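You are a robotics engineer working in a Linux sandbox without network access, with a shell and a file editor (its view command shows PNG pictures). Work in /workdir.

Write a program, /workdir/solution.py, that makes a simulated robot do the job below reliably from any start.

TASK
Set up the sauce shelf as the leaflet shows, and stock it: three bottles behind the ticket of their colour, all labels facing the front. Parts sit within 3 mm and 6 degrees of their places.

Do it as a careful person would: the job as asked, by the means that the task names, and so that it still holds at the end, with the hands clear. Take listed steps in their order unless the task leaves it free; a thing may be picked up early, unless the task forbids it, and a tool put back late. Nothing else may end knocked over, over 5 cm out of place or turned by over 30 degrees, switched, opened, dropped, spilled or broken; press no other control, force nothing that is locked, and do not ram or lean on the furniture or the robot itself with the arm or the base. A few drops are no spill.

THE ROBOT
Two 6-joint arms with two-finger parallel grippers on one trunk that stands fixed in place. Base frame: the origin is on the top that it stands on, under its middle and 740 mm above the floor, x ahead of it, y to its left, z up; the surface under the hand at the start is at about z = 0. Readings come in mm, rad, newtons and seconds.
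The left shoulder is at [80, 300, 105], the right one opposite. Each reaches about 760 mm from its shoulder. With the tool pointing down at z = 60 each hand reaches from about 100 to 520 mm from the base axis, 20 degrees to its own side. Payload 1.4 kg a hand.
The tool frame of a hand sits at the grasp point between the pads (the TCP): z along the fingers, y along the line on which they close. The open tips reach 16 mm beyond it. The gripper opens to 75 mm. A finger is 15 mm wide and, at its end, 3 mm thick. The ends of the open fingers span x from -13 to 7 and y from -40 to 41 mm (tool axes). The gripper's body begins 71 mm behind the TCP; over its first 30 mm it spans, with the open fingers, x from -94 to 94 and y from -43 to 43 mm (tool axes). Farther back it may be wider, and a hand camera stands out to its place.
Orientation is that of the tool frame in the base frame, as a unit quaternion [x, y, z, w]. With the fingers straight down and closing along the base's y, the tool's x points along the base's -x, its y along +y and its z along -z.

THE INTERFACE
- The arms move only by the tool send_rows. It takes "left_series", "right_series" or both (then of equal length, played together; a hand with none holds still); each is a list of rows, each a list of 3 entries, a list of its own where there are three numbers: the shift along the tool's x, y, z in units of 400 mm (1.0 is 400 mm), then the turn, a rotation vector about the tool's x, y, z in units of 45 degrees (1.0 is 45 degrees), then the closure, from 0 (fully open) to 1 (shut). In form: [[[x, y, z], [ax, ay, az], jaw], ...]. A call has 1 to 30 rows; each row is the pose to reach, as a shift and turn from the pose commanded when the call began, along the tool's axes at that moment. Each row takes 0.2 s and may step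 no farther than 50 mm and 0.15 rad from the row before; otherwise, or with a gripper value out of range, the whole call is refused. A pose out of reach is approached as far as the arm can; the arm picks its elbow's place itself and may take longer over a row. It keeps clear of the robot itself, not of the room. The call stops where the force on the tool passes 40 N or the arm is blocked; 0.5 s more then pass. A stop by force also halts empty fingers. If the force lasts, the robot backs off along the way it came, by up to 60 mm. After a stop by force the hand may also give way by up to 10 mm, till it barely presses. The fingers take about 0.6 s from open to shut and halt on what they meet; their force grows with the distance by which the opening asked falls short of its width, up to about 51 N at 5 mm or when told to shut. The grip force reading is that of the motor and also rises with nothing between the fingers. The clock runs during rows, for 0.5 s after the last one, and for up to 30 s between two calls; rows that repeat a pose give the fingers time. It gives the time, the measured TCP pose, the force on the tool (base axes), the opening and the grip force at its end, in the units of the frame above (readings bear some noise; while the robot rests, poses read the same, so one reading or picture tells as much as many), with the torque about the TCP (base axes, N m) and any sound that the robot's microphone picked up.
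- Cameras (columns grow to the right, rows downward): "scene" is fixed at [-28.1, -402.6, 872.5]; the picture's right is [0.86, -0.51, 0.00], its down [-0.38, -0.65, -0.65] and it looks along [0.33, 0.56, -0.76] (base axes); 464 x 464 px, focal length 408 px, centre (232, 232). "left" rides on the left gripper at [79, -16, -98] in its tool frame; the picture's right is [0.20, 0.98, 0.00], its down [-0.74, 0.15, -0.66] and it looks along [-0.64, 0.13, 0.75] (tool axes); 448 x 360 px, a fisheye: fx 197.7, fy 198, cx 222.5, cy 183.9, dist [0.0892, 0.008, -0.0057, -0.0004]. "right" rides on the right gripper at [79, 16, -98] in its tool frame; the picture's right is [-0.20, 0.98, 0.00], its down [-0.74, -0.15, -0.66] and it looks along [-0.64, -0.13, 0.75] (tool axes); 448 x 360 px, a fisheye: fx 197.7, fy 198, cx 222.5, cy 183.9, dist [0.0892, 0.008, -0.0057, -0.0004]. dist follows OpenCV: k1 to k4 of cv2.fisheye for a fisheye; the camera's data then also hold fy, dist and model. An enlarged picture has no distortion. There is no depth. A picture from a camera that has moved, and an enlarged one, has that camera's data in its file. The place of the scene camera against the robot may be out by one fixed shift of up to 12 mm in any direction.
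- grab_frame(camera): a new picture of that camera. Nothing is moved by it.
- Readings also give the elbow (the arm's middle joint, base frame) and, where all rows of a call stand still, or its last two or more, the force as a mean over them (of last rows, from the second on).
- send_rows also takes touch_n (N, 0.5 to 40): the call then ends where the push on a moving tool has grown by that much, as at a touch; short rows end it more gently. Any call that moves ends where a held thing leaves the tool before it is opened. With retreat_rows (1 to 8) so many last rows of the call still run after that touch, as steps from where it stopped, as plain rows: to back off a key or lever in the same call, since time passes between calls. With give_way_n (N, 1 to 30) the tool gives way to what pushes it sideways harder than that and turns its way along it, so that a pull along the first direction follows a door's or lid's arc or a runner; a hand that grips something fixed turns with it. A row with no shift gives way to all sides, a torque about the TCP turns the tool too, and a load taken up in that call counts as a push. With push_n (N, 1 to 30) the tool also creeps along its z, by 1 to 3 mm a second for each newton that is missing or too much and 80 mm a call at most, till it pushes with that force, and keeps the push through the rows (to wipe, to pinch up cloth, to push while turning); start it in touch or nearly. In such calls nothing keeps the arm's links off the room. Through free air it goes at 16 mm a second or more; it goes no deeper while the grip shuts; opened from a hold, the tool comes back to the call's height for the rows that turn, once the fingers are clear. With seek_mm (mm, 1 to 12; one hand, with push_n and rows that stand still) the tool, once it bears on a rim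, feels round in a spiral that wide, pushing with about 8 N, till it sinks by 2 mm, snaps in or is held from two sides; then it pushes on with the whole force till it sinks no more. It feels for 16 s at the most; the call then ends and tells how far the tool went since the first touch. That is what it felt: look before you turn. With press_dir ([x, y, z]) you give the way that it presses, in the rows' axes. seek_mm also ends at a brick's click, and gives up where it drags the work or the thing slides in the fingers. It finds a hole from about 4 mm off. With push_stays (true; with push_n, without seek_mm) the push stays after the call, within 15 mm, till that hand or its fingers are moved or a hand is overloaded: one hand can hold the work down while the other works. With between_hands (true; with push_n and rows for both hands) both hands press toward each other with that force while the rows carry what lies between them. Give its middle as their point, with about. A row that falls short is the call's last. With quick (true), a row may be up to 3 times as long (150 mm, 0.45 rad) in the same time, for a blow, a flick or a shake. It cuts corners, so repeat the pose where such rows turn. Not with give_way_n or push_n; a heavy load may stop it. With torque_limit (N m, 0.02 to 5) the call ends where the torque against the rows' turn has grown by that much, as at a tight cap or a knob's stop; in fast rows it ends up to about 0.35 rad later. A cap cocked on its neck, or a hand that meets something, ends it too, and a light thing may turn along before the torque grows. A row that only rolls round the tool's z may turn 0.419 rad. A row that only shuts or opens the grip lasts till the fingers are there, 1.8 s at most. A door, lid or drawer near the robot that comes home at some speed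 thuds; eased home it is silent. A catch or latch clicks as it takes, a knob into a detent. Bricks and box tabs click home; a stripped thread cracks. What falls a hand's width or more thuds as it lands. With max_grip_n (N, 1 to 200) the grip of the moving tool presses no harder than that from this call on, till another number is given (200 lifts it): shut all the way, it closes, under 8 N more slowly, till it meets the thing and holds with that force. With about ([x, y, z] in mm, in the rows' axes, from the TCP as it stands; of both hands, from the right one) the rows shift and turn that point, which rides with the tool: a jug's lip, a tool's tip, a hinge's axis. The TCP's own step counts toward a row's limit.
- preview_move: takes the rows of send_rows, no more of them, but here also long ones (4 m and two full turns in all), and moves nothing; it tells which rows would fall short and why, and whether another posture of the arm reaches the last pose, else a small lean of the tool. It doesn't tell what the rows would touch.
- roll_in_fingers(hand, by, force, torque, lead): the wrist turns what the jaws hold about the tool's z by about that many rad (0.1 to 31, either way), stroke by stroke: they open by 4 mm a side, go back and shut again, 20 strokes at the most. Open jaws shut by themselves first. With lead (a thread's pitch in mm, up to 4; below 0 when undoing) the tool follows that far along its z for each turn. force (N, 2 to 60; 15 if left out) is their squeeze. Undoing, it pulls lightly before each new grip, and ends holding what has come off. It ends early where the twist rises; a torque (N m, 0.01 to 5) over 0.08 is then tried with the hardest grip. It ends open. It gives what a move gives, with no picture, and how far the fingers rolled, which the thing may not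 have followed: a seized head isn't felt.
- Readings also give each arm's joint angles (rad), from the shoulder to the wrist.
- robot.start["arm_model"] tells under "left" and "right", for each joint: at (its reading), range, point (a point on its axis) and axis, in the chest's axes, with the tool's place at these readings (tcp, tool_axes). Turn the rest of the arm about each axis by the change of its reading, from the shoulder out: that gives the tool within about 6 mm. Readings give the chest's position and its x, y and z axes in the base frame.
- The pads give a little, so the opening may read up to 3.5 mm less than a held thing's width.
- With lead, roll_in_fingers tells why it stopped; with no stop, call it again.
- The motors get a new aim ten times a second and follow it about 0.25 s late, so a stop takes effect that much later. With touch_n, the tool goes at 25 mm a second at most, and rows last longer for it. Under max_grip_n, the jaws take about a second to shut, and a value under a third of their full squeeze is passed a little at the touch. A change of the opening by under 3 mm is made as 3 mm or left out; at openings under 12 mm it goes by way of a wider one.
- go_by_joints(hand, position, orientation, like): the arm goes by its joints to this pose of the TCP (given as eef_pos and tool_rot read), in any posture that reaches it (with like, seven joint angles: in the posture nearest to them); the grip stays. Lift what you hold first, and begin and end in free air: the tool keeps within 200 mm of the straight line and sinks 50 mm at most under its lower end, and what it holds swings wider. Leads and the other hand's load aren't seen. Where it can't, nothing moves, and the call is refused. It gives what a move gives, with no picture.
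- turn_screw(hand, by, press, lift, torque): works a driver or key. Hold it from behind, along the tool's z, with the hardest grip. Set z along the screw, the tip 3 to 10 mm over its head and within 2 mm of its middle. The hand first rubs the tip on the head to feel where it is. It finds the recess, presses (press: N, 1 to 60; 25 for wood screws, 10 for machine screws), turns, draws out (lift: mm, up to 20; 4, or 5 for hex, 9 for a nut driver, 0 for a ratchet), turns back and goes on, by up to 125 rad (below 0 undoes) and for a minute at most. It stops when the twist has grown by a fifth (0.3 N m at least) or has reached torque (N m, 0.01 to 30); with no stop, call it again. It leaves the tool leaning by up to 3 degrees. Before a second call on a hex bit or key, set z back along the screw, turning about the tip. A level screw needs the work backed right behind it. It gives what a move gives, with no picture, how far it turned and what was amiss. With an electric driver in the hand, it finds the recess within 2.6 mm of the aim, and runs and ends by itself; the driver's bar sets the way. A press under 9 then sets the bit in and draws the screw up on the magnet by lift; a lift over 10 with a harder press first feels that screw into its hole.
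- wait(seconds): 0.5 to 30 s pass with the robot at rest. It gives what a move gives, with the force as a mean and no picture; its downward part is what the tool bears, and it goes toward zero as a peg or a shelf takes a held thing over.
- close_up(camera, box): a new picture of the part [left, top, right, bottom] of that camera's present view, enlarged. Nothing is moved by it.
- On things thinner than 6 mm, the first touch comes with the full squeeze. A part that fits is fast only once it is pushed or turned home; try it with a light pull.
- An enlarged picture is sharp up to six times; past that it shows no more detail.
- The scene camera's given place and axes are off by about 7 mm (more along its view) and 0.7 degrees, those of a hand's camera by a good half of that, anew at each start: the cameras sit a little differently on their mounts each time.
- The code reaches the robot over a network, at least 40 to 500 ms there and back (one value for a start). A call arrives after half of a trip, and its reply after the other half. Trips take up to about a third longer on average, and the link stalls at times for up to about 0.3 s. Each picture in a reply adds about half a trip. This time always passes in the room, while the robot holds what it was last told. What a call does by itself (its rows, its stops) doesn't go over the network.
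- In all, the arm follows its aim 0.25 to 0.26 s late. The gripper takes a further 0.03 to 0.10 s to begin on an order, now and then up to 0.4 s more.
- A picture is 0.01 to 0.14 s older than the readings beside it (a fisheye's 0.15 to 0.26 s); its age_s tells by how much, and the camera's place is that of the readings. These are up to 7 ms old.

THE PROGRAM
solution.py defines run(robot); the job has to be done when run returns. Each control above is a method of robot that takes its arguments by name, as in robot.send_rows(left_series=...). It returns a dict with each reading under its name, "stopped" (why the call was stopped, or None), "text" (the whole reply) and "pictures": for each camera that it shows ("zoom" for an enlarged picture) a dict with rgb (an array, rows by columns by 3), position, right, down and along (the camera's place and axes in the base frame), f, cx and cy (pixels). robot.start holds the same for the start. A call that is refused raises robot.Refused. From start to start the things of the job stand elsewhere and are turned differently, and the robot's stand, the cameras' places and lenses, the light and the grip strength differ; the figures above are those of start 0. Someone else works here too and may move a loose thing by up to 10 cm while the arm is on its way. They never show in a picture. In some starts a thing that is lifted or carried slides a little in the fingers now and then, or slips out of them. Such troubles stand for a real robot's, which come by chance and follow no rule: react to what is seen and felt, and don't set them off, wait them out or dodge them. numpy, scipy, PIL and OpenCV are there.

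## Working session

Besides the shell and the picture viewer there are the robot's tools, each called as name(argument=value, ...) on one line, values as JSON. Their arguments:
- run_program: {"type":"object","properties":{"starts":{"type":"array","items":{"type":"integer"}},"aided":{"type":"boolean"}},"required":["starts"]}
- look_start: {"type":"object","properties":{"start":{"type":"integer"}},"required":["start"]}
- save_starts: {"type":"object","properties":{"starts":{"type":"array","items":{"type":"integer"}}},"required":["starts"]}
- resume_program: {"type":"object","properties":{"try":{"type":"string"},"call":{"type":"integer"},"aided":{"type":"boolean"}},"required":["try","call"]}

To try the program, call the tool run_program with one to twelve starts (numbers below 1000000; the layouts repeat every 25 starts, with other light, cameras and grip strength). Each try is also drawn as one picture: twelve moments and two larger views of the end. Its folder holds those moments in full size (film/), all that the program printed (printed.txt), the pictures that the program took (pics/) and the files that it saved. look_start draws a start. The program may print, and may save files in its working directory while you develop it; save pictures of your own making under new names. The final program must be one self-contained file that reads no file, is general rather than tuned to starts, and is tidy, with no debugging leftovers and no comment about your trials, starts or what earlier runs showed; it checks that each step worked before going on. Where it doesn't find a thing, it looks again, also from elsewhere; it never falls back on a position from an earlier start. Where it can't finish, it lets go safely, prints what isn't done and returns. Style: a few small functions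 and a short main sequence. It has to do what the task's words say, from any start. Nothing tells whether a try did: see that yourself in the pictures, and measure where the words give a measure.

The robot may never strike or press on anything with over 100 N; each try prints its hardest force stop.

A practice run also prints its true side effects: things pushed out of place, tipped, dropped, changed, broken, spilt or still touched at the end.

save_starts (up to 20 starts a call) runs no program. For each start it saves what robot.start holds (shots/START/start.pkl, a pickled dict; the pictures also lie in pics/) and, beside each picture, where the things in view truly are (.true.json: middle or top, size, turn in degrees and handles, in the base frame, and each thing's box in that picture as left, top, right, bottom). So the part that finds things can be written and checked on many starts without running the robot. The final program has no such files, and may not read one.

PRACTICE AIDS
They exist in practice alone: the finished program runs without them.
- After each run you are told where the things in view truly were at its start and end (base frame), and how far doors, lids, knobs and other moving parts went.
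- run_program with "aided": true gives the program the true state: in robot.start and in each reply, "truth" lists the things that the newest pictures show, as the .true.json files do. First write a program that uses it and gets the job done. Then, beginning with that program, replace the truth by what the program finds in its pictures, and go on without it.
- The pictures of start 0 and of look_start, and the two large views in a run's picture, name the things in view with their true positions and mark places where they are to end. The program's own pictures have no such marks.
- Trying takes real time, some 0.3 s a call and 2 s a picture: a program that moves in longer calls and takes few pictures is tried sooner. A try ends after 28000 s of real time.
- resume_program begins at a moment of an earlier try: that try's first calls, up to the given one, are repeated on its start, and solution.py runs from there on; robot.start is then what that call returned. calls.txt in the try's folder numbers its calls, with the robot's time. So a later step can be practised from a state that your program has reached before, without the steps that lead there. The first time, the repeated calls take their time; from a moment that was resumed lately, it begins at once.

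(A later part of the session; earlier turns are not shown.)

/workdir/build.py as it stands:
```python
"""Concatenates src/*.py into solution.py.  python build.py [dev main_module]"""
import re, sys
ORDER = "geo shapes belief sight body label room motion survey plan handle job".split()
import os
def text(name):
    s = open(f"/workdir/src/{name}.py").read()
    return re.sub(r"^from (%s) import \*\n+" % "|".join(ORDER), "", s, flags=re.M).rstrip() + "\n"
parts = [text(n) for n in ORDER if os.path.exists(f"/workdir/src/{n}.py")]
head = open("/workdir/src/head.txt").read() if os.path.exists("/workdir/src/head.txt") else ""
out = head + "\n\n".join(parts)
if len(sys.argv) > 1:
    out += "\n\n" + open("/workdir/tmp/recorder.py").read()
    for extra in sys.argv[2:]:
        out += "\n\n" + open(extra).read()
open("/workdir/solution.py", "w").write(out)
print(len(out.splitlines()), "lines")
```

```bash
cd /workdir; cp -r src old/src_ctx13a; python build.py dev; cd tmp; cat mock.py | head -120; (time timeout 560 python mock.py 0) 2>&1 | tail -40
```

```text
2485 lines
"""dry run of set_up with a kinematic robot and no vision: python tmp/mock.py layouts"""
import sys; sys.path.insert(0,'/workdir/tmp')
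from f2 import *
import job,handle,body,motion
class Mock:
    class Refused(Exception): pass
    def __init__(s,c): s.c=c; s.cmd={k:a.read.copy() for k,a in c.arms.items()}; s.q=dict(s.cmd); s.gap={k:75. for k in BASE}; s.n=0; s.rows=0; s.pics=0; s.worst=[0,0]
    def reply(s):
        s.n+=1; r={'stopped':None,'text':''}
        for k in BASE: r[k+'_joint angles']=joints_to(k,s.q[k]); r[k+'_finger_gap']=s.gap[k]
        return r
    def go_by_joints(s,hand,like,**k): s.q[hand]=s.cmd[hand]=joints_of(hand,like); return s.reply()
    def send_rows(s,**k):
        (n,rows),=k.items(); h=n[:-7]; T0=last=fk(h,s.cmd[h]); assert 1<=len(rows)<=30; s.rows+=len(rows); json.dumps(rows)
        for a,b,j in rows:
            T=T0@twist(np.r_[np.array(a)*400,np.array(b)*rad(45)]); x=untwist(inv(last)@T); last=T; assert 0<=j<=1
            a=s.c.arms[h]; q=ik(h,T)[0]; q=q-(commands_for(a,q+a.error)-q); f=DRAG*s.c.rng.uniform(.8,1.2,6); s.q[h]=np.clip(s.q[h],q-f,q+f)
            s.worst=np.maximum(s.worst,[norm(x[:3]),norm(x[3:])])
        s.cmd[h]=ik(h,T)[0]; s.gap[h]=75*(1-j) if j<1 else s.c.arms[h].grasp.width-.5
        return s.reply()
    def grab_frame(s,camera,box=None):
        s.pics+=1; p=s.start['pictures'][camera]; return {'pictures':{camera:p,'zoom':p}}
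    close_up=grab_frame
body.Cell.locate=lambda *a,**k:True
handle.read_label=handle.bottoms_out=lambda *a:True
job.find_again=lambda c,t:print("find_again",xyy(t.T).round())
_c=job.choose
def choose(c,*a):
    t,legs=_c(c,*a); OUT.append(kind(t)[0].upper()+desc(legs,t)); return t,legs
job.choose=choose
if os.environ.get('V'):
    _l=handle.lower
    def lower(c,a,h,x,y):
        print('before',feet_off(a.held,h.place)[[0,-1]].round(1).tolist(),a.q.round(2)); _l(c,a,h,x,y); print(y,feet_off(a.held,h.place)[[0,-1]].round(1).tolist(),a.q.round(2))
    handle.lower=lower
for st in map(int,sys.argv[1:]):
    c=world(st); m=Mock(c); m.start=c.robot.start; c.robot=m; OUT=[]; t0=time.time(); c.belief.P*=0.01
    for a in c.arms.values(): a.command=a.read
    for b in c.named('bottle'): b.labelled=True
    if os.environ.get('N'):
        import itertools; _s=getattr(job,'_s',job.steps_of); job._s=_s; job.steps_of=lambda c:itertools.islice(_s(c),int(os.environ['N']))
    try:
        job.set_up(c)
        if not os.environ.get('N'): job.straighten(c,0); job.review(c); job.set_up(c); job.stand_down(c)
    except Setback as e: OUT.append('FAILED '+str(e))
    print(st,' '.join(OUT),'calls',m.n,'rows',m.rows,'pics',m.pics,m.worst.round(3),f'{time.time()-t0:.0f}s',flush=True)
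The shelf is set up and stocked.
0 D.99Ll20x0.99 D.99Ll10x0.99 D.99Ll10x0.99 D.99Ll10x0.99 B.71Ll10x-29z95.71 H.76Ll40x-61>Rl70x0.84 H.00Rl70x-0.84 F.99Ll20x0.99 T.96Ll-0x0.70 T.96Ll-0x0.70 T.95Ll10x0.66 B.93Ll45.93 B.92Ll50.92 B.78Ll60.87 B.95Rl40.95 B.88Ll30.98 B.84Ll45.93 B.85Rl40.55 B.71Rl50.51 B.88Rl60>Ll35.58 B.98Ll30.59 calls 310 rows 2279 pics 161 [40.52  0.13] 84s

real	1m27.849s
user	1m28.938s
sys	0m1.089s
```

```bash
cd /workdir; cat src/motion.py; cat tmp/recorder.py
```

```text
from room import *

STIFFNESS = np.array([80.0, 80.0, 80.0, 10.0, 10.0, 10.0]) * 1000
DRAG = np.array([4.0, 10.0, 10.0, 10.0, 9.0, 7.0]) / 1000
PARKED = {"left": np.array([1.0, -0.3, 1.47, 1.42, 0, 0]), "right": np.array([-1.0, -0.3, 1.47, 1.42, 0, 0])}


class Setback(Exception):
    """A step did not work out."""


def load_of(arm):
    return Load(arm.held.shape, arm.held.on_parent) if arm.held else None


def room_of(cell, arm, skip=()):
    return Room(cell, arm, max(arm.gap, arm.opening), load_of(arm), skip)


def commands_for(arm, Q):
    """The commands that bring the soft joints to Q, with what the hand carries."""
    commands = Q - arm.error
    if arm.held:
        middle = arm.held.on_parent @ [*arm.held.shape.boxes[0, :3], 1]
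        heights = (fk(arm.side, Q[..., None, :] + 1e-4 * np.eye(7, 6, -1)) @ middle)[..., 2]
        commands = commands + WEIGHTS.get(arm.held.shape.name, 0.0) * (heights[..., 1:] - heights[..., :1]) * 1e4 / STIFFNESS
    return commands


def strain(arm):
    """How far each joint trails its command."""
    return arm.command - commands_for(arm, arm.q)


def order(cell, control, **arguments):
    try:
        return cell.take(control(**arguments))
    except cell.robot.Refused as why:
        raise Setback(f"a move was refused ({why})") from why


def jump(cell, arm, command):
    T = fk(arm.side, command)
    order(cell, cell.robot.go_by_joints, hand=arm.side, position=T[:3, 3].tolist(), like=joints_to(arm.side, command.tolist()),
          orientation=Rotation.from_matrix(T[:3, :3]).as_quat().tolist())
    arm.command = command


def play(cell, arm, commands):
    """Sends commanded joint angles as rows."""
    commands = np.clip(commands, LOW + 0.002, HIGH - 0.002)
    for chunk in np.split(commands, range(22, len(commands), 22)):
        steps = [untwist(T) for T in inv(fk(arm.side, arm.command)) @ fk(arm.side, chunk)]
        rows = [[(x[:3] / 400).tolist(), (x[3:] / rad(45)).tolist(), 1 - arm.opening / 75] for x in steps]
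        reply = order(cell, cell.robot.send_rows, **{arm.side + "_series": rows})
        arm.command = chunk[-1]
        lag = norm(jacobian(arm.side, arm.q)[:3] @ strain(arm))
        trouble = reply["stopped"] or "out of reach" * ("out of reach" in reply["text"]) or "held back" * int(lag > 36)
        if trouble:
            arm.command = np.clip(arm.read, LOW + 0.002, HIGH - 0.002)
            with contextlib.suppress(Setback):
                jump(cell, arm, arm.command)
            raise Setback(f"the {arm.side} arm stopped short ({trouble})")


def grip(cell, arm, opening, rows=1):
    arm.opening = float(opening)
    play(cell, arm, [arm.command] * rows)


def follow(cell, arm, path, mm=36.0):
    """Moves through joint positions, so many mm a row, with a soft start and end and a lead for friction."""
    path = [arm.q, *path]
    dense = np.vstack([np.linspace(a, b, 2 + int(way_length(a, b) / 5)) for a, b in zip(path, path[1:])])
    T = fk(arm.side, dense)
    turned = Rotation.from_matrix((inv(T[:-1]) @ T[1:])[:, :3, :3]).magnitude()
    done = np.r_[0, np.cumsum(np.maximum(norm(np.diff(T[:, :3, 3], axis=0)) / mm, turned / 0.115))]
    count = int(done[-1] + 3)
    pace = np.cumsum(np.minimum(np.minimum(np.arange(count), np.arange(count)[::-1]) * 0.35 + 0.3, 1))
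    share = np.r_[pace / pace[-1], 1]
    Q = np.array([np.interp(share * done[-1], done, column) for column in dense.T]).T
    turns = np.clip(4 * np.diff(Q, axis=0, prepend=[arm.q]), -0.008, 0.008)
    leads = itertools.accumulate(turns, lambda lead, more: np.clip(lead + more, -DRAG, DRAG), initial=strain(arm))
    play(cell, arm, commands_for(arm, Q) + list(leads)[1:])


def straight(start, end):
    x = untwist(inv(start) @ end)
    return [start @ twist(x * share) for share in np.linspace(0, 1, 2 + int(norm(x[:3]) / 10))[1:]]


def glide(cell, arm, *poses, mm=14.0):
    """Moves the tool along straight lines."""
    poses = [arm.T, *poses]
    Q, margin = arm.ik(np.array([T for a, b in zip(poses, poses[1:]) for T in straight(a, b)]))
    if margin.min() < -0.03:
        raise Setback(f"a pose is out of the {arm.side} arm's reach")
    follow(cell, arm, Q, mm)


def nudge(cell, arm, T, mm=6.0):
    """Moves a short way to T, leaning on the joints' friction as hard as it has taken so far."""
    goal = arm.ik(T)[0]
    free = commands_for(arm, goal)
    command = free + np.clip(arm.command + goal - arm.q - free, -0.035, 0.035)
    play(cell, arm, np.linspace(arm.command, command, 2 + int(way_length(arm.command, command) / mm))[1:])


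def settle(cell, arm, T, points=((0, 0, 0), (50, 0, 0)), within=1.0, tries=3):
    """Nudges until these points of the tool are where they are at pose T."""
    for _ in range(tries):
        if (norm(carry(T, points) - carry(arm.T, points)) > within).any():
            nudge(cell, arm, T)


def swoop(cell, arm, start, goal, trim):
    """Backs off to start and goes on to goal. Every joint takes a run-up, so that it drags alike each time.

    The trim is added to the commands; the one that would have been right is returned."""
    a, b = arm.ik(np.array([start, goal]))[0]
    side = np.where(a - b > -0.004, 1, -1)
    a, top, b = commands_for(arm, np.array([a, b + side * np.maximum(abs(a - b), 2 * DRAG + 0.004), b]))
    end = b - side * DRAG + trim
    play(cell, arm, [(arm.command + a) / 2, a, top, *np.linspace(top, end, 6), end])
    return np.clip(strain(arm) + side * DRAG, -0.02, 0.02)


def travel(cell, arm, q, skip=()):
    path = route(room_of(cell, arm, skip), arm.q, q, cell.rng)
    if path is None:
        raise Setback(f"no free way for the {arm.side} arm")
    follow(cell, arm, path)


def park(cell, arm):
    if abs(arm.read - PARKED[arm.side]).max() > 0.06:
        travel(cell, arm, PARKED[arm.side] + arm.error)


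def rise(cell, arm):
    """Takes the arm from where it starts up and back, before anything is known of the bench."""
    pan, start = arm.read[0], fk(arm.side, arm.read)[:3, 3]
    jump(cell, arm, ik(arm.side, pose(start + [0, 0, 45], tool_axes(pan, 0.15)))[0])
    glide(cell, arm, pose(start + [0, 0, 145], tool_axes(pan, 0.65)), mm=30)
    follow(cell, arm, [np.r_[pan, PARKED[arm.side][1:]]])


def viewpoints(cell, arm, point, distance, liking):
    """Free joint positions from which the hand's camera sees a point, the best first."""
    pan = np.arctan2(*(point - BASE[arm.side])[1::-1])
    Q = cell.rng.uniform([pan - 0.9, -1.0, 0.6, 0.2, -0.9, -1.9], [pan + 0.9, 1.2, 2.7, 1.45, 0.9, 1.9], (30000, 6))
    Q = Q[((Q - arm.error > LOW + 0.06) & (Q - arm.error < HIGH - 0.06)).all(1)]
    T = arm.fk(Q)
    eyes = (T @ arm.camera.on_parent)[:, :3, 3]
    rays, far = point - eyes, norm(point - eyes)
    facing = (T[:, :3, :3] @ [-0.35, 0, 0.937] * rays).sum(1) / far
    score = 10 * facing - abs(far - distance) / 120 + liking(Q, rays / far[:, None])
    Q = Q[np.argsort(-score + 9 * (facing < 0.9))[:400]]
    return Q[room_of(cell, arm)(Q) > 12]


def look_from(cell, arm, point, distance=260, liking=lambda Q, rays: -rays[:, 2]):
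    """Takes the hand to where its camera sees the point well."""
    if not cell.other(arm).held:
        park(cell, cell.other(arm))
    for q in viewpoints(cell, arm, np.asarray(point, float), distance, liking)[:4]:
        path = route(room_of(cell, arm), arm.q, q, cell.rng, (250,))
        if path is not None:
            follow(cell, arm, path)
            return True
    return False
# ---- development only
import pickle as _pk, time as _tm, sys as _sys, traceback as _tb
_LOG = open("log.pkl", "wb")
_N = [0, 0.0]
_SAY = open("say.txt", "w")
def _state(cell):
    ix = {id(t): i for i, t in enumerate(cell.things)}
    fr = lambda f: dict(part=f.part, local=f.local, name=f.shape.name if f.shape else None, white=getattr(f, "white", None),
                        extra={k: v for k, v in vars(f).items() if k not in ("belief", "shape", "part", "parent", "local", "white", "home")},
                        home=f.home and (ix.get(id(f.home.parent)), f.home.local),
                        parent=None if f.parent is None else getattr(f.parent, "side", ix.get(id(f.parent))))
    return dict(x=cell.belief.x.copy(), P=cell.belief.P.copy(), things=[fr(t) for t in cell.things], cams={k: fr(c) for k, c in cell.cameras.items()},
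                bounds=dict(cell.bounds), arms={s: dict(read=a.read, gap=a.gap, grasp=a.grasp and tuple(a.grasp), command=a.command, opening=a.opening, held=ix.get(id(a.held))) for s, a in cell.arms.items()})
def _dump(**k):
    _pk.dump(dict(k, call=_N[0], clock=_N[1]), _LOG); _LOG.flush()
def say(*a):
    a = [str(x).replace("np.float64", "").replace("array", "") for x in a]
    print(f"[{_N[0]} {_N[1]:.0f}s c{_tm.process_time():.0f}]", *a, flush=True, file=_SAY)
def mark(cell):
    _dump(kind="mark", state=_state(cell)); say("MARK")
class _Rec:
    def __init__(s, robot):
        s.r, s.start, s.Refused, s.last = robot, robot.start, robot.Refused, None
        _dump(kind="start", reply=dict(robot.start))
    def __getattr__(s, name):
        def call(**k):
            _N[0] += 1
            r = getattr(s.r, name)(**k); _N[1] = r.get("clock", _N[1]); s.last = r
            _dump(kind="call", name=name, args=k, reply={a: b for a, b in r.items() if a != "pictures"})
            if r.get("stopped") or "out of reach" in r["text"]: say("STOP", r.get("stopped"), [l for l in r["text"].split("\n") if "reach" in l])
            if "sound" in r["text"] or "heard" in r["text"]: say("SOUND", [l for l in r["text"].split("\n") if "sound" in l or "heard" in l])
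            return r
        return call
_init, _snap, _locate, _match = Cell.__init__, Cell.snap, Cell.locate, Cell.match
def _i(s, robot): _init(s, _Rec(robot)); _CELL.append(s)
_CELL = []
def _s(s, name, box=None):
    p = _snap(s, name, box); r = s.robot.last
    _dump(kind="snap", cam=name, box=box, data=r["pictures"][name if box is None else "zoom"], truth=r.get("truth"), state=_state(s), by=[f.name for f in _tb.extract_stack()[-5:-1]])
    return p
def _m(s, *a, **k): m = _match(s, *a, **k); s.last = getattr(s, "last", []) + [(m.count, round(m.share, 2))]; return m
def _l(s, picture, thing, *a, **k):
    s.last = []; before = inv(picture.camera.T) @ thing.T; ok = _locate(s, picture, thing, *a, **k); e = untwist(inv(before) @ inv(picture.camera.T) @ thing.T)
    say("   locate", thing.shape.name, "ok" if ok else "NO", s.last, e[:3].round(1), np.degrees(e[3:]).round(1)); return ok
Cell.__init__, Cell.snap, Cell.locate, Cell.match = _i, _s, _l, _m
np.set_printoptions(precision=2, suppress=True, linewidth=200)
def _after(name, f, before=None):
    g = globals().get(name)
    def w(*a, **k):
        if before: before(*a, **k)
        r = g(*a, **k); f(r, *a, **k); return r
    globals()[name] = w
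def _hold(h): return (h.arm.side[0], round(h.ease, 2), h.grasp.tool[:3, 3].round(), round(np.degrees(np.arctan2(-h.grasp.tool[2, 0], -h.grasp.tool[2, 2]))), round(h.grasp.width), h.way[0, 1:3, 3].round())
def _deg(x): return (x * [1, 1, 1, 57.3, 57.3, 57.3]).round(1)
_H = [None]
_after("choose", lambda r, *a: say("PLAN", r[0].shape.name, [_hold(h) for leg in r[1] for h in leg]), lambda cell, *a: mark(cell))
_after("insert", lambda *a: None, lambda cell, arm, hold: _H.__setitem__(0, hold))
_after("swoop", lambda r, cell, arm, *a: say("swoop", feet_off(arm.held, _H[0].place)[[0, -1]].round(1).tolist(), (r * 1000).round()))
_after("lower", lambda r, cell, arm, hold, a, b: say("lower", b, feet_off(arm.held, hold.place)[[0, -1]].round(1).tolist()))
_after("look_at_feet", lambda r, cell, hold, *eyes: say("feet", len(eyes), feet_off(hold.arm.held, hold.place)[[0, -1]].round(1).tolist()))
_after("sinks_in", lambda r, cell, arm, hold, d: say("sinks", r, feet_off(arm.held, hold.place)[[0, -1]].round(1).tolist()))
_after("check", lambda r, cell, t: say("CHECK", t.shape.name, _deg(untwist(inv(t.local) @ t.on_parent))))
_after("settle", lambda r, cell, arm, T, *a, **k: arm.held and say("settled", _deg(untwist(inv(T @ arm.held.on_parent) @ arm.held.T))))
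_after("leans", lambda r, cell, board, header: say("LEANS", r, at(inv(cell.deck.T), middle_of(header)).round(1)))
_after("stand", lambda r, cell, arm, hold: say("stood", feet_off(arm.held, hold.place).round(1).tolist()), lambda cell, arm, hold: _H.__setitem__(0, hold))
_after("pick_up", lambda r, cell, thing, hold: say("HELD gap", hold.arm.gap, _deg(untwist(thing.local @ hold.grasp.tool))))
_after("let_go", lambda r, cell, hold: say("SITS", _H[1].shape.name, _deg(untwist(inv(hold.place.local) @ _H[1].on_parent))), lambda cell, hold: _H.__setitem__(slice(1, 2), [hold.arm.held]))
_after("recover", lambda *a: None, lambda cell, trouble: (say("SETBACK", trouble), cell.snap("scene")))
_after("review", lambda r, cell: [say("REVIEW", t.shape.name, _deg(untwist(t.on_parent))) for t in cell.family(cell.deck)[1:]], mark)
def _wrap(run):
    def go(robot):
        try: run(robot)
        except Exception as e: say('CRASH', _tb.format_exc())
        else: say("FINISHED")
        finally:
            if _CELL:
                _CELL[0].snap("scene"); _dump(kind="end", state=_state(_CELL[0]))
                for t in _CELL[0].things: say("END", t.shape.name, t.T[:3, 3].round(1), round(np.degrees(yaw_of(t.T)), 1))
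    return go
if "run" in globals(): run = _wrap(run)
_after("straighten", lambda r, cell, n: say("STRAIGHT", at(inv(cell.deck.T), middle_of(cell.named("header")[0])).round(1)), lambda cell, n: mark(cell))
_after("turn_rack", lambda r, cell, b: say("RACK", cell.rack.T[:2, 3].round(1), np.degrees(yaw_of(cell.rack.T)).round(1)), lambda cell, b: say("RACK was", cell.rack.T[:2, 3].round(1), np.degrees(yaw_of(cell.rack.T)).round(1)))
_after("bottoms_out", lambda r, cell, arm, hold: say("BORNE", r))
```

```bash
cd /workdir; cat src/room.py; cat src/plan.py
```

```text
from label import *

# For each sphere of an arm: the room that it needs, and how much any further room counts.
SIZES = np.diff([0, *GROUPS, GROUPS[-1] + LINKS[-1][2]])
NEED, WORTH = np.repeat([[2, 2, 8, 10, 8, 14, 14, 12, 12], [1, 1, 1, 1, 1, 6, 2, 1, 1]], SIZES, 1)
FAR, APART = 25.0, 34.0
SWING = np.array([400.0, 400.0, 350.0, 220.0, 180.0, 120.0])
RAISED = ((-0.3, 1.47, 1.42), (0.0, 1.15, 1.45), (0.25, 0.95, 1.45), (-0.2, 1.15, 1.45), (-0.6, 1.9, 1.45), (-0.65, 2.25, 1.4))
Load = namedtuple("Load", "shape in_hand")


def from_boxes(local, half, radius):
    """How far points, given from the middles of boxes, lie from them."""
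    out = abs(local) - half
    side = norm(np.maximum(out[..., :2] + radius[..., None], 0)) - radius
    return np.hypot(np.maximum(side, 0), np.maximum(out[..., 2], 0))


def distances(points, T, boxes):
    """How far points lie from the nearest of the boxes at pose T."""
    return from_boxes(carry(inv(T), points)[..., None, :] - boxes[:, :3], boxes[:, 3:6], boxes[:, 6]).min(-1)


def from_segment(points, a, b):
    along = (b - a)[..., None, :]
    points = points - a[..., None, :]
    share = np.clip((points * along).sum(-1) / (along * along).sum(-1), 0, 1)
    return norm(points - share[..., None] * along)


def is_round(shape):
    return shape.boxes[0, 6] > 0


def outline(shape):
    """Some points on a shape's edges, or round its rims."""
    if is_round(shape):
        return np.array([(x, y, z) for r, z in ((25, 0), (25, 28), (25, 56), (25, 84), (CAP_RADIUS, 118))
                         for x, y in arc(0, 0, r, np.arange(0, 360, 30))])
    points = shape.edges[:, :3]
    return points[np.unique(np.round(points / 16), axis=0, return_index=True)[1]]


def with_slide(points):
    """The points of a load, and its lowest ones once more, as if it had slid down in the fingers."""
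    return np.vstack([points, points[points[:, 2] < points[:, 2].min() + 14] - 10 * UP])


def arm_boxes(arm, q):
    """An arm as an obstacle to the other one."""
    centres, radii = arm.balls(q, arm.opening)
    keep = np.r_[0:GROUPS[1]:5, GROUPS[1]:len(radii)]
    radii = radii[keep] + np.where(keep < GROUPS[1], 14, APART)
    return np.eye(4), np.c_[centres[keep], radii, radii, 0.85 * radii, radii]


class Room:
    """Tells how much room an arm has to spare in the cell as it is now."""

    def __init__(self, cell, arm, gap, load=None, skip=(), other_at=None):
        self.arm, self.gap, self.load = arm, gap, load
        self.points = carry(load.in_hand, with_slide(outline(load.shape))) if load else np.zeros((0, 3))
        other = cell.other(arm)
        solids = [(t.T, t.shape.boxes) for t in cell.things if t not in skip and t is not arm.held]
        solids += [*cell.bounds.values(), arm_boxes(other, other.q if other_at is None else other_at)]
        self.axes = np.vstack([np.tile(T[:3, :3], (len(boxes), 1, 1)) for T, boxes in solids])
        self.middle = np.vstack([carry(T, boxes[:, :3]) for T, boxes in solids])
        self.size = np.vstack([boxes[:, 3:] for _, boxes in solids])
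        self.reach = (abs(self.axes) @ self.size[:, :3, None])[..., 0] + FAR

    def __call__(self, Q):
        return np.concatenate([np.zeros(0)] + [self.spare(Q[i:i + 40]) for i in range(0, len(Q), 40)])

    def spare(self, Q):
        centres, radii = self.arm.balls(Q, self.gap)
        centres = np.concatenate([centres, carry(self.arm.fk(Q), self.points)], 1)
        radii, worth = np.pad(radii + NEED, (0, len(self.points))), np.r_[WORTH, np.ones(len(self.points))]
        room = np.minimum(centres[..., 2] - radii, FAR)
        low, high = centres.min(0) - radii[:, None], centres.max(0) + radii[:, None]
        ball, solid = (abs((low + high)[:, None] / 2 - self.middle) < (high - low)[:, None] / 2 + self.reach).all(2).nonzero()
        if len(ball):
            local = (centres[:, ball].swapaxes(0, 1) - self.middle[solid, None]) @ self.axes[solid]
            far = from_boxes(local, self.size[solid, None, :3], self.size[solid, 3:]) - radii[ball, None]
            balls_near, first = np.unique(ball, return_index=True)
            room[:, balls_near] = np.minimum(room[:, balls_near], np.minimum.reduceat(far, first).T)
        own, hand = chain(self.arm.side, Q)[1], np.r_[:GROUPS[4], len(NEED):len(radii)]
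        for a, b, radius in ((own[:, 0] * [1, 1, 0], own[:, 0], 50), (own[:, 0], own[:, 1], 45)):
            room[:, hand] = np.minimum(room[:, hand], from_segment(centres[:, hand], a, b) - radii[hand] - radius)
        return (room * worth).min(1)


def way_length(a, b):
    return norm((a - b) * SWING)


def route(room, start, end, rng, efforts=(250, 500, 1000)):
    """Joint positions that lead from start to end with room to spare, or None."""
    arm, ends = room.arm, np.array([start, end])
    at_ends = np.minimum(room(ends) - 1.5, 4.0)

    def free(Q):
        fits = room(Q) >= np.minimum((at_ends + 0.15 * way_length(Q[:, None], ends)).min(1), 18.0)
        if room.load:
            upright = (arm.fk(np.vstack([ends, Q])) @ room.load.in_hand)[:, 2, 2]
            fits &= upright[2:] > min(0.75, upright[:2].min() - 0.1)
        return fits

    def joined(a, b):
        Q = np.linspace(a, b, int(way_length(a, b) / 10) + 2)
        return free(Q[1::5]).all() and free(Q).all()

    if joined(start, end):
        return [end]
    first = arm.fk(start)
    line = [first @ twist(untwist(inv(first) @ arm.fk(end)) * share) for share in np.linspace(0, 1, 7)]
    line = arm.ik(np.array([raised(T, height) for T in line for height in (0, 40, 90)]))[0]
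    over = [np.r_[q[0], posture + arm.error[1:4], q[4:]] for q in np.linspace(start, end, 4) for posture in RAISED]
    for count in efforts:
        along = np.clip(rng.uniform(-0.5, 1.5, (count, 1)), 0, 1)
        noise = rng.normal([0, -0.7, -0.1, 0.2, 0, 0], 0.8, (count, 6)) * rng.uniform(0.04, 0.5, (count, 1))
        nodes = np.clip(start + along * (end - start) + noise, LOW + 0.06 + arm.error, HIGH - 0.06 + arm.error)
        nodes = np.vstack([line, over, nodes])
        nodes = nodes[(arm.ik(arm.fk(nodes))[1] > 0.03) & (abs(arm.ik(arm.fk(nodes))[0] - nodes) < 0.01).all(1)]
        nodes = np.vstack([ends, nodes[free(nodes)][:20 + count // 4]])
        cost, known = way_length(nodes[:, None], nodes) + 40, set()
        for _ in range(count):
            before = dijkstra(csr_matrix(cost), indices=0, return_predecessors=True)[1]
            if before[1] < 0:
                break
            path = [1]
            while path[0]:
                path.insert(0, before[path[0]])
            for i, j in zip(path, path[1:]):
                if (i, j) not in known and not joined(nodes[i], nodes[j]):
                    cost[i, j] = cost[j, i] = 0
                    for k in (i, j):
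                        cost[k] *= 1.2 ** (k > 1)
                    break
                known.add((i, j))
            else:
                return list(nodes[path[1:]])
    return None
from survey import *

# A place is a pose on a parent (None is the bench). Grasps are poses of the tool on a thing, each with
# the width between the pads and the poses that the tool can back off to. A way is a list of poses
# that lead into a place, in its axes. A hold is a grasp at one place, and a leg joins two holds.
Place = namedtuple("Place", "parent local")
Grasp = namedtuple("Grasp", "tool width exits merit")
Hold = namedtuple("Hold", "ease arm grasp place outside way")
Leg = namedtuple("Leg", "pick put")


def kind(thing):
    return thing.shape.name.split()[-1]


def opening_for(thing, grasp, letting_go):
    return grasp.width + (7.0 if letting_go else 15.0) + 10 * (thing.shape is BOARD)


def feet_of(thing):
    """The points with which a thing first meets its place."""
    boxes = thing.shape.boxes
    boxes = boxes[boxes[:, 2] - boxes[:, 5] < (boxes[:, 2] - boxes[:, 5]).min() + 1]
    return np.vstack([boxes[:, :3] + boxes[:, 3:6] * (side, 0, -1) for side in (-1, 1)])


def depth_at(thing, place):
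    """How deep a thing sits in what it stands on."""
    if kind(thing) == "header" and place.parent:
        return POCKET if place.parent.shape is BOARD else RACK_TOP - place.local[2, 3]
    return -feet_of(thing)[0, 2]


def place_of(thing):
    return Place(thing.parent, thing.on_parent)


def pose_of(place):
    return place.parent.T @ place.local if place.parent else place.local


def trial_grasps(shape):
    """Rows of x, z, heading, lean, width and merit."""
    if is_round(shape):
        return [(0, 114, heading, lean, 2 * CAP_RADIUS, 1 - abs(lean - 25) / 300)
                for heading in range(0, 360, 10) for lean in (-30, -20, -10, 0, 10, 20, 30, 35, 40, 45, 50, 60)]
    half, thick, top = shape.boxes[0, 3:6] * [1, 2, 2]
    depths = {"header": (1, 6, 14, 26), "board": (6, 26, 51, 81, 106, 121)}.get(shape.name, (7,))
    by_faces = [(x * half, top - depth, heading, lean, thick, 1 - 0.3 * abs(x) - abs(lean - 15) / 400)
                for x in (-0.88, -0.6, -0.3, 0, 0.3, 0.6, 0.88) if abs(x) * half < half - 10
                for depth in depths for heading in (0, 180) for lean in range(-60, 101, 10)]
    by_edges = [(0, top - depth, heading, lean, 2 * half, 0.4 + depth / 100)
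                for depth in (0, 6) for heading in (-90, 90) for lean in (-10, 0, 10, 20)]
    return by_faces + by_edges * ("ticket" in shape.name)


def exit_along(shape, tool, direction):
    """Where the open hand is clear of a thing after moving that way, if it is not in its own way."""
    poses = pose(np.outer(np.arange(0.0, 125, 10), direction)) @ tool
    hand = np.vstack([PALM, BRACKET * [1, 0, 1, 1]])
    free = (distances(carry(poses, hand[:, :3]), np.eye(4), shape.boxes) - hand[:, 3]).min(1) > 8
    clear = distances(carry(poses, FINGER[:, :3] * [1, 0, 1]), np.eye(4), shape.boxes).min(1) > 10
    clear[:3] = False
    return poses[clear.argmax()] if clear.any() and free[:clear.argmax() + 1].all() else None


def grasps_for(shape):
    """The grasps in which the pads lie well on a thing and the rest of the hand is clear of it."""
    grasps = []
    for x, z, heading, lean, width, merit in trial_grasps(shape):
        tool = pose((x, 0, z), tool_axes(rad(heading), rad(lean)))
        exits = [exit_along(shape, tool, direction) for direction in (-tool[:3, 2], UP, (np.sign(x), 0, 0.2))]
        exits = [T for T in exits if T is not None]
        if exits and distances(at(tool, (0, 0, 8))[None], np.eye(4), shape.boxes) < 1:
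            grasps.append(Grasp(tool, width, np.array((exits * 3)[:3]), merit))
    return grasps


GRASPS = {shape.name: grasps_for(shape) for shape in (DIVIDER, FENCE, BOARD, HEADER, *TICKETS.values(), *BOTTLES.values())}


def load_room(cell, thing, poses):
    """How far a thing at each of these poses stays from the others."""
    points = carry(poses, outline(thing.shape))
    solids = [(t.T, t.shape.boxes) for t in cell.things if t is not thing] + list(cell.bounds.values())
    return np.min([distances(points, T, boxes).min(-1) for T, boxes in solids
                   if (abs(carry(inv(T), poses[:, :3, 3])[:, None] - boxes[:, :3]) < boxes[:, 3:6] + 220).all(2).any()]
                  + [np.full(len(poses), 99.0)], 0)


def way_of(thing, steps):
    """Poses from rows of how far a thing's foot is to the back and up, and how many degrees it leans."""
    foot, steps = pose(feet_of(thing).mean(0)), np.array(steps, float)
    return foot @ pose(np.c_[0 * steps[:, 0], steps[:, :2]], turn(0, rad(steps[:, 2]))) @ inv(foot)


def ways_to(cell, thing, place):
    """The ways into or out of a place that the thing fits through, each with its merit."""
    depth, parent = depth_at(thing, place), place.parent.shape.name if place.parent else None
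    aside = {"board": 14, "fence": -10, "ticket": -5, "header": -16}.get(kind(thing), 0) * np.sign(place.local[0, 0])
    if is_round(thing.shape) and parent:
        ways = [(merit - abs(tilt) / 60, [(-ahead - 15, 66, tilt), (-ahead, 55, tilt * (ahead > 20)),
                                          (-ahead, 10, tilt * ahead / 200), (-min(ahead, 4), 9, 0)])
                for merit, ahead in ((1.0, 24), (0.93, 48), (0.85, 95), (0.6, -1)) for tilt in (0, -12, 12)
                if place.local[1, 3] - ahead > ROWS_Y[-1] - 6]
    elif is_round(thing.shape):
        ways = [(1.0, [(0, 140, 0), (0, 14, 0)]), (0.9, [(0, 24, 0), (0, 14, 0)])]
    elif parent is None:
        return [(1.0, np.array([np.eye(4)] * 2))]
    else:
        ways = [(merit, [(aside * (parent != "rack"), depth + up, 0), (0, depth + min(up - 1, 14), 0)])
                for merit, up in ((1.0, 50), (0.96, 24), (0.88, 9))]
        # Tabs that are nearly out of their slots have room to lean.
        ways += [(0.9 - abs(tilt) / 25, [(0, depth + 11, 1.5 * tilt), (0, depth + 3, tilt), (0, depth - 7, 0.4 * tilt), (0, depth - 14, 0.1 * tilt)])
                 for tilt in (-7, -3.5, -2, 2, 3.5, 7) if thing.shape is BOARD and (parent == "rack" or tilt * place.local[0, 0] < 3)]
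    ways = [(merit, way_of(thing, [*steps, (0, 0, 0)])) for merit, steps in ways]
    least, checked = -3.5 if is_round(thing.shape) else 0.5, 2 if thing.shape is BOARD else -1
    return [(merit, way) for merit, way in ways if load_room(cell, thing, pose_of(place) @ way[:checked]).min() > least]


def reach_ease(arm, tools, exact=True):
    """How well the arm gets to tool poses; for exact work it should not be nearly straight."""
    Q, margin = arm.ik(tools)
    return np.minimum(ramp(margin, -0.02, 0.14), ramp(Q[..., 2], 0.5, 1.25).clip(0.12)) if exact else ramp(margin, -0.02, 0.06)


def holds_at(cell, thing, place, arm, grasps, letting_go, other_at=None):
    """For each grasp, how easily the hand gets at a thing in a place and moves it in or out."""
    T, ways, holds = pose_of(place), ways_to(cell, thing, place), []
    for _, alike in itertools.groupby(grasps, lambda grasp: grasp.width):
        alike = list(alike)
        tools, exits = np.array([g.tool for g in alike]), np.array([g.exits for g in alike]).swapaxes(0, 1)
        room = Room(cell, arm, opening_for(thing, alike[0], letting_go), skip=[thing],
                    other_at=PARKED[cell.other(arm).side] if other_at is None else other_at)
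        best = [Hold(0.0, arm, grasp, place, None, None) for grasp in alike]

        def ease_of(poses, so_far, exact):
            ease = np.minimum(so_far, reach_ease(arm, T @ poses, exact))
            ease[ease > 0] = np.minimum(ease[ease > 0], ramp(room(arm.ik(T @ poses[ease > 0])[0]), -2.0, 4.0))
            return ease

        for merit, way in ways:
            ease = np.array([merit * hold.grasp.merit > hold.ease for hold in best], float)
            for i, step in enumerate(way[::-1]):
                ease = ease_of(step @ tools, ease, i == 0 and way[0, 2, 2] > 0.9999)
            outside = pose(exits[..., :3, 3], way[0, :3, :3] @ exits[..., :3, :3])
            outs = np.array([ease_of(poses, ease, False) * (1 - 0.02 * i) for i, poses in enumerate(outside)])
            best = [max(hold, Hold(merit * hold.grasp.merit * outs[out, i], arm, hold.grasp, place, outside[out, i], way),
                        key=lambda hold: hold.ease) for i, (hold, out) in enumerate(zip(best, outs.argmax(0)))]
        holds += best
    return holds


def ease_of_taking(cell, arm, thing):
    return max(hold.ease for hold in holds_at(cell, thing, place_of(thing), arm, GRASPS[thing.shape.name], False))


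@contextlib.contextmanager
def supposed_at(thing, T):
    """Lets a thing on the bench count as standing elsewhere for a while."""
    thing.local, before = T @ inv(thing.T) @ thing.local, thing.local
    yield
    thing.local = before


def joints_at(hold, step):
    return hold.arm.ik(pose_of(hold.place) @ hold.way[step] @ hold.grasp.tool)[0]


def worth(legs):
    """How promising a plan is: every hold should be easy, the last above all, and the ways few and short."""
    ease = np.sqrt(np.prod([hold.ease for leg in legs for hold in leg]) * legs[-1].put.ease) * 0.7 ** (len(legs) - 1)
    return ease and ease * (1 - sum(way_length(*(joints_at(hold, 0) for hold in leg)) for leg in legs) / 9000)


def has_route(cell, thing, leg):
    """Whether the arm can get from where the thing has been lifted to where it starts down."""
    arm, grasp = leg.pick.arm, leg.pick.grasp
    room = Room(cell, arm, grasp.width, Load(thing.shape, inv(grasp.tool)), [thing], PARKED[cell.other(arm).side])
    return route(room, *(joints_at(hold, 0) for hold in leg), cell.rng, (250,)) is not None


def some_of(cell, holds, count):
    """A varied choice among the better holds."""
    eases = np.array([hold.ease for hold in holds])
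    return [holds[i] for i in sorted(np.argsort(-eases * cell.rng.uniform(0, 1, len(holds)) ** 2)[:count]) if eases[i] > 0]


def also_at(cell, thing, place, holds, letting_go, other_at=None):
    """The grasps of these holds at another place: pairs of the hold there and the hold that it came from."""
    return [pair for arm, own in ((arm, [h for h in holds if h.arm is arm]) for arm in cell.arms.values()) if own
            for pair in zip(holds_at(cell, thing, place, arm, [h.grasp for h in own], letting_go, other_at), own)]


def best_at(cell, thing, place, holds, letting_go, other_at=None, luck=0.1):
    pairs = also_at(cell, thing, place, holds, letting_go, other_at)
    return max(pairs, key=lambda pair: pair[0].ease * pair[1].ease * cell.rng.uniform(1 - luck, 1))


def halfway_places(cell, thing):
    """Where a grasp could be changed: the bench for a bottle, a free slot for a ticket, else the air."""
    if kind(thing) == "ticket":
        slots = [(cell.holder, x, 0, HOLDER_TOP) for x in IN_HOLDER] + [(cell.deck, x, TICKET_Y, DECK_TOP) for x in LANES.values()]
        return [Place(parent, flat(x, y, yaw, z)) for parent, x, y, z in slots for yaw in (0, np.pi)
                if all(norm(at(parent.T, (x, y, z)) - t.T[:3, 3]) > 20 for t in cell.named("ticket") if t is not thing)]
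    if is_round(thing.shape):
        spots = np.array([*itertools.product(np.arange(130, 520, 30.0), np.arange(-330, 560, 30.0), [0]), thing.T[:3, 3] * [1, 1, 0]])
        spots, tilts = spots[~taken_by(cell, 45, thing)(spots)], [0]
    else:
        spots, tilts = np.array(list(itertools.product((230, 300, 370), (-120, -40, 40, 120), (130, 170, 220)))), (-25, 0, 25)
    turns = (turn(2, rad(np.arange(0, 360, 15)))[:, None] @ turn(1, rad(tilts))).reshape(-1, 3, 3)
    return [Place(None, T) for T in pose(spots[:, None], turns).reshape(-1, 4, 4)]


def relays(cell, thing, picks, puts):
    """Pairs of legs with a change of grasp between them."""
    picks, puts, places, found = some_of(cell, picks, 40), some_of(cell, puts, 40), halfway_places(cell, thing), []
    poses, in_air = np.array([pose_of(place) for place in places]), kind(thing) not in ("bottle", "ticket")
    promise = np.prod([np.max([h.ease * h.grasp.merit * reach_ease(h.arm, poses @ h.grasp.tool)
                               * reach_ease(h.arm, raised(poses @ h.grasp.tool, 50), False) for h in holds], 0)
                       for holds in (picks, puts)], 0)
    order = np.argsort(-promise * (cell.rng.uniform(0.8, 1, len(poses)) - norm(poses[:, :2, 3] - thing.T[:2, 3]) / 3000))[:1200]
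    if in_air:
        order = order[load_room(cell, thing, poses[order]) > 35]
    for i in order[:70]:
        put, pick = best_at(cell, thing, places[i], picks, True, luck=0.8 if in_air else 0.1)
        if put.ease:
            onward = best_at(cell, thing, places[i], puts, False, joints_at(put, -1) if in_air else None)
            if in_air and onward[0].ease:
                put, _ = best_at(cell, thing, places[i], [pick], True, joints_at(onward[0], -1))
            found.append([Leg(pick, put), Leg(*onward)])
        if sum(worth(legs) > 0.45 * promise.max() ** 0.75 for legs in found) > 3:
            break
    return found


def first_with_route(cell, thing, options, least=0.0):
    options = sorted((legs for legs in options if worth(legs) > least), key=worth, reverse=True)
    return next((legs for legs in options[:3] + options[3::6][:4] if all(has_route(cell, thing, leg) for leg in legs)), [])


def present_hold(arm):
    """The hold that an arm has on its load, which may have slid since it was taken."""
    tool, grasp = inv(arm.held.on_parent), arm.grasp
    grasp = grasp._replace(tool=tool, exits=tool @ inv(grasp.tool) @ grasp.exits)
    return Hold(1.0, arm, grasp, Place(None, arm.held.T), None, np.array([np.eye(4)] * 2))


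def plan(cell, thing, places, may_relay=True, luck=0.0):
    """The legs that bring a thing to one of the places; none if no way is found. Luck varies the choice."""
    grasps = [g._replace(merit=g.merit * cell.rng.uniform(1 - luck, 1)) for g in GRASPS[thing.shape.name]]

    def holds(place, letting_go):
        return [h for arm in cell.arms.values() for h in holds_at(cell, thing, place, arm, grasps, letting_go) if h.ease]

    picks = [present_hold(thing.parent)] if isinstance(thing.parent, Arm) else holds(place_of(thing), False)
    legs = first_with_route(cell, thing, [[Leg(pick, put)] for place in places for put, pick in also_at(cell, thing, place, picks, True)])
    least = worth(legs) * 0.5 ** thing.setbacks if legs else 0.0
    if not may_relay or least > 0.5:
        return legs
    sides = [(picks, [hold for place in places for hold in holds(place, True)])]
    if kind(thing) not in ("bottle", "ticket"):
        sides = [([h for h in picks if h.arm is arm], [h for h in sides[0][1] if h.arm is not arm]) for arm in cell.arms.values()]
    for these, those in sides:
        if these and those and 0.55 * max(hold.ease for hold in these) ** 0.5 * max(hold.ease for hold in those) > least:
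            better = first_with_route(cell, thing, relays(cell, thing, these, those), least)
            legs, least = (better, worth(better)) if better else (legs, least)
    return legs
```

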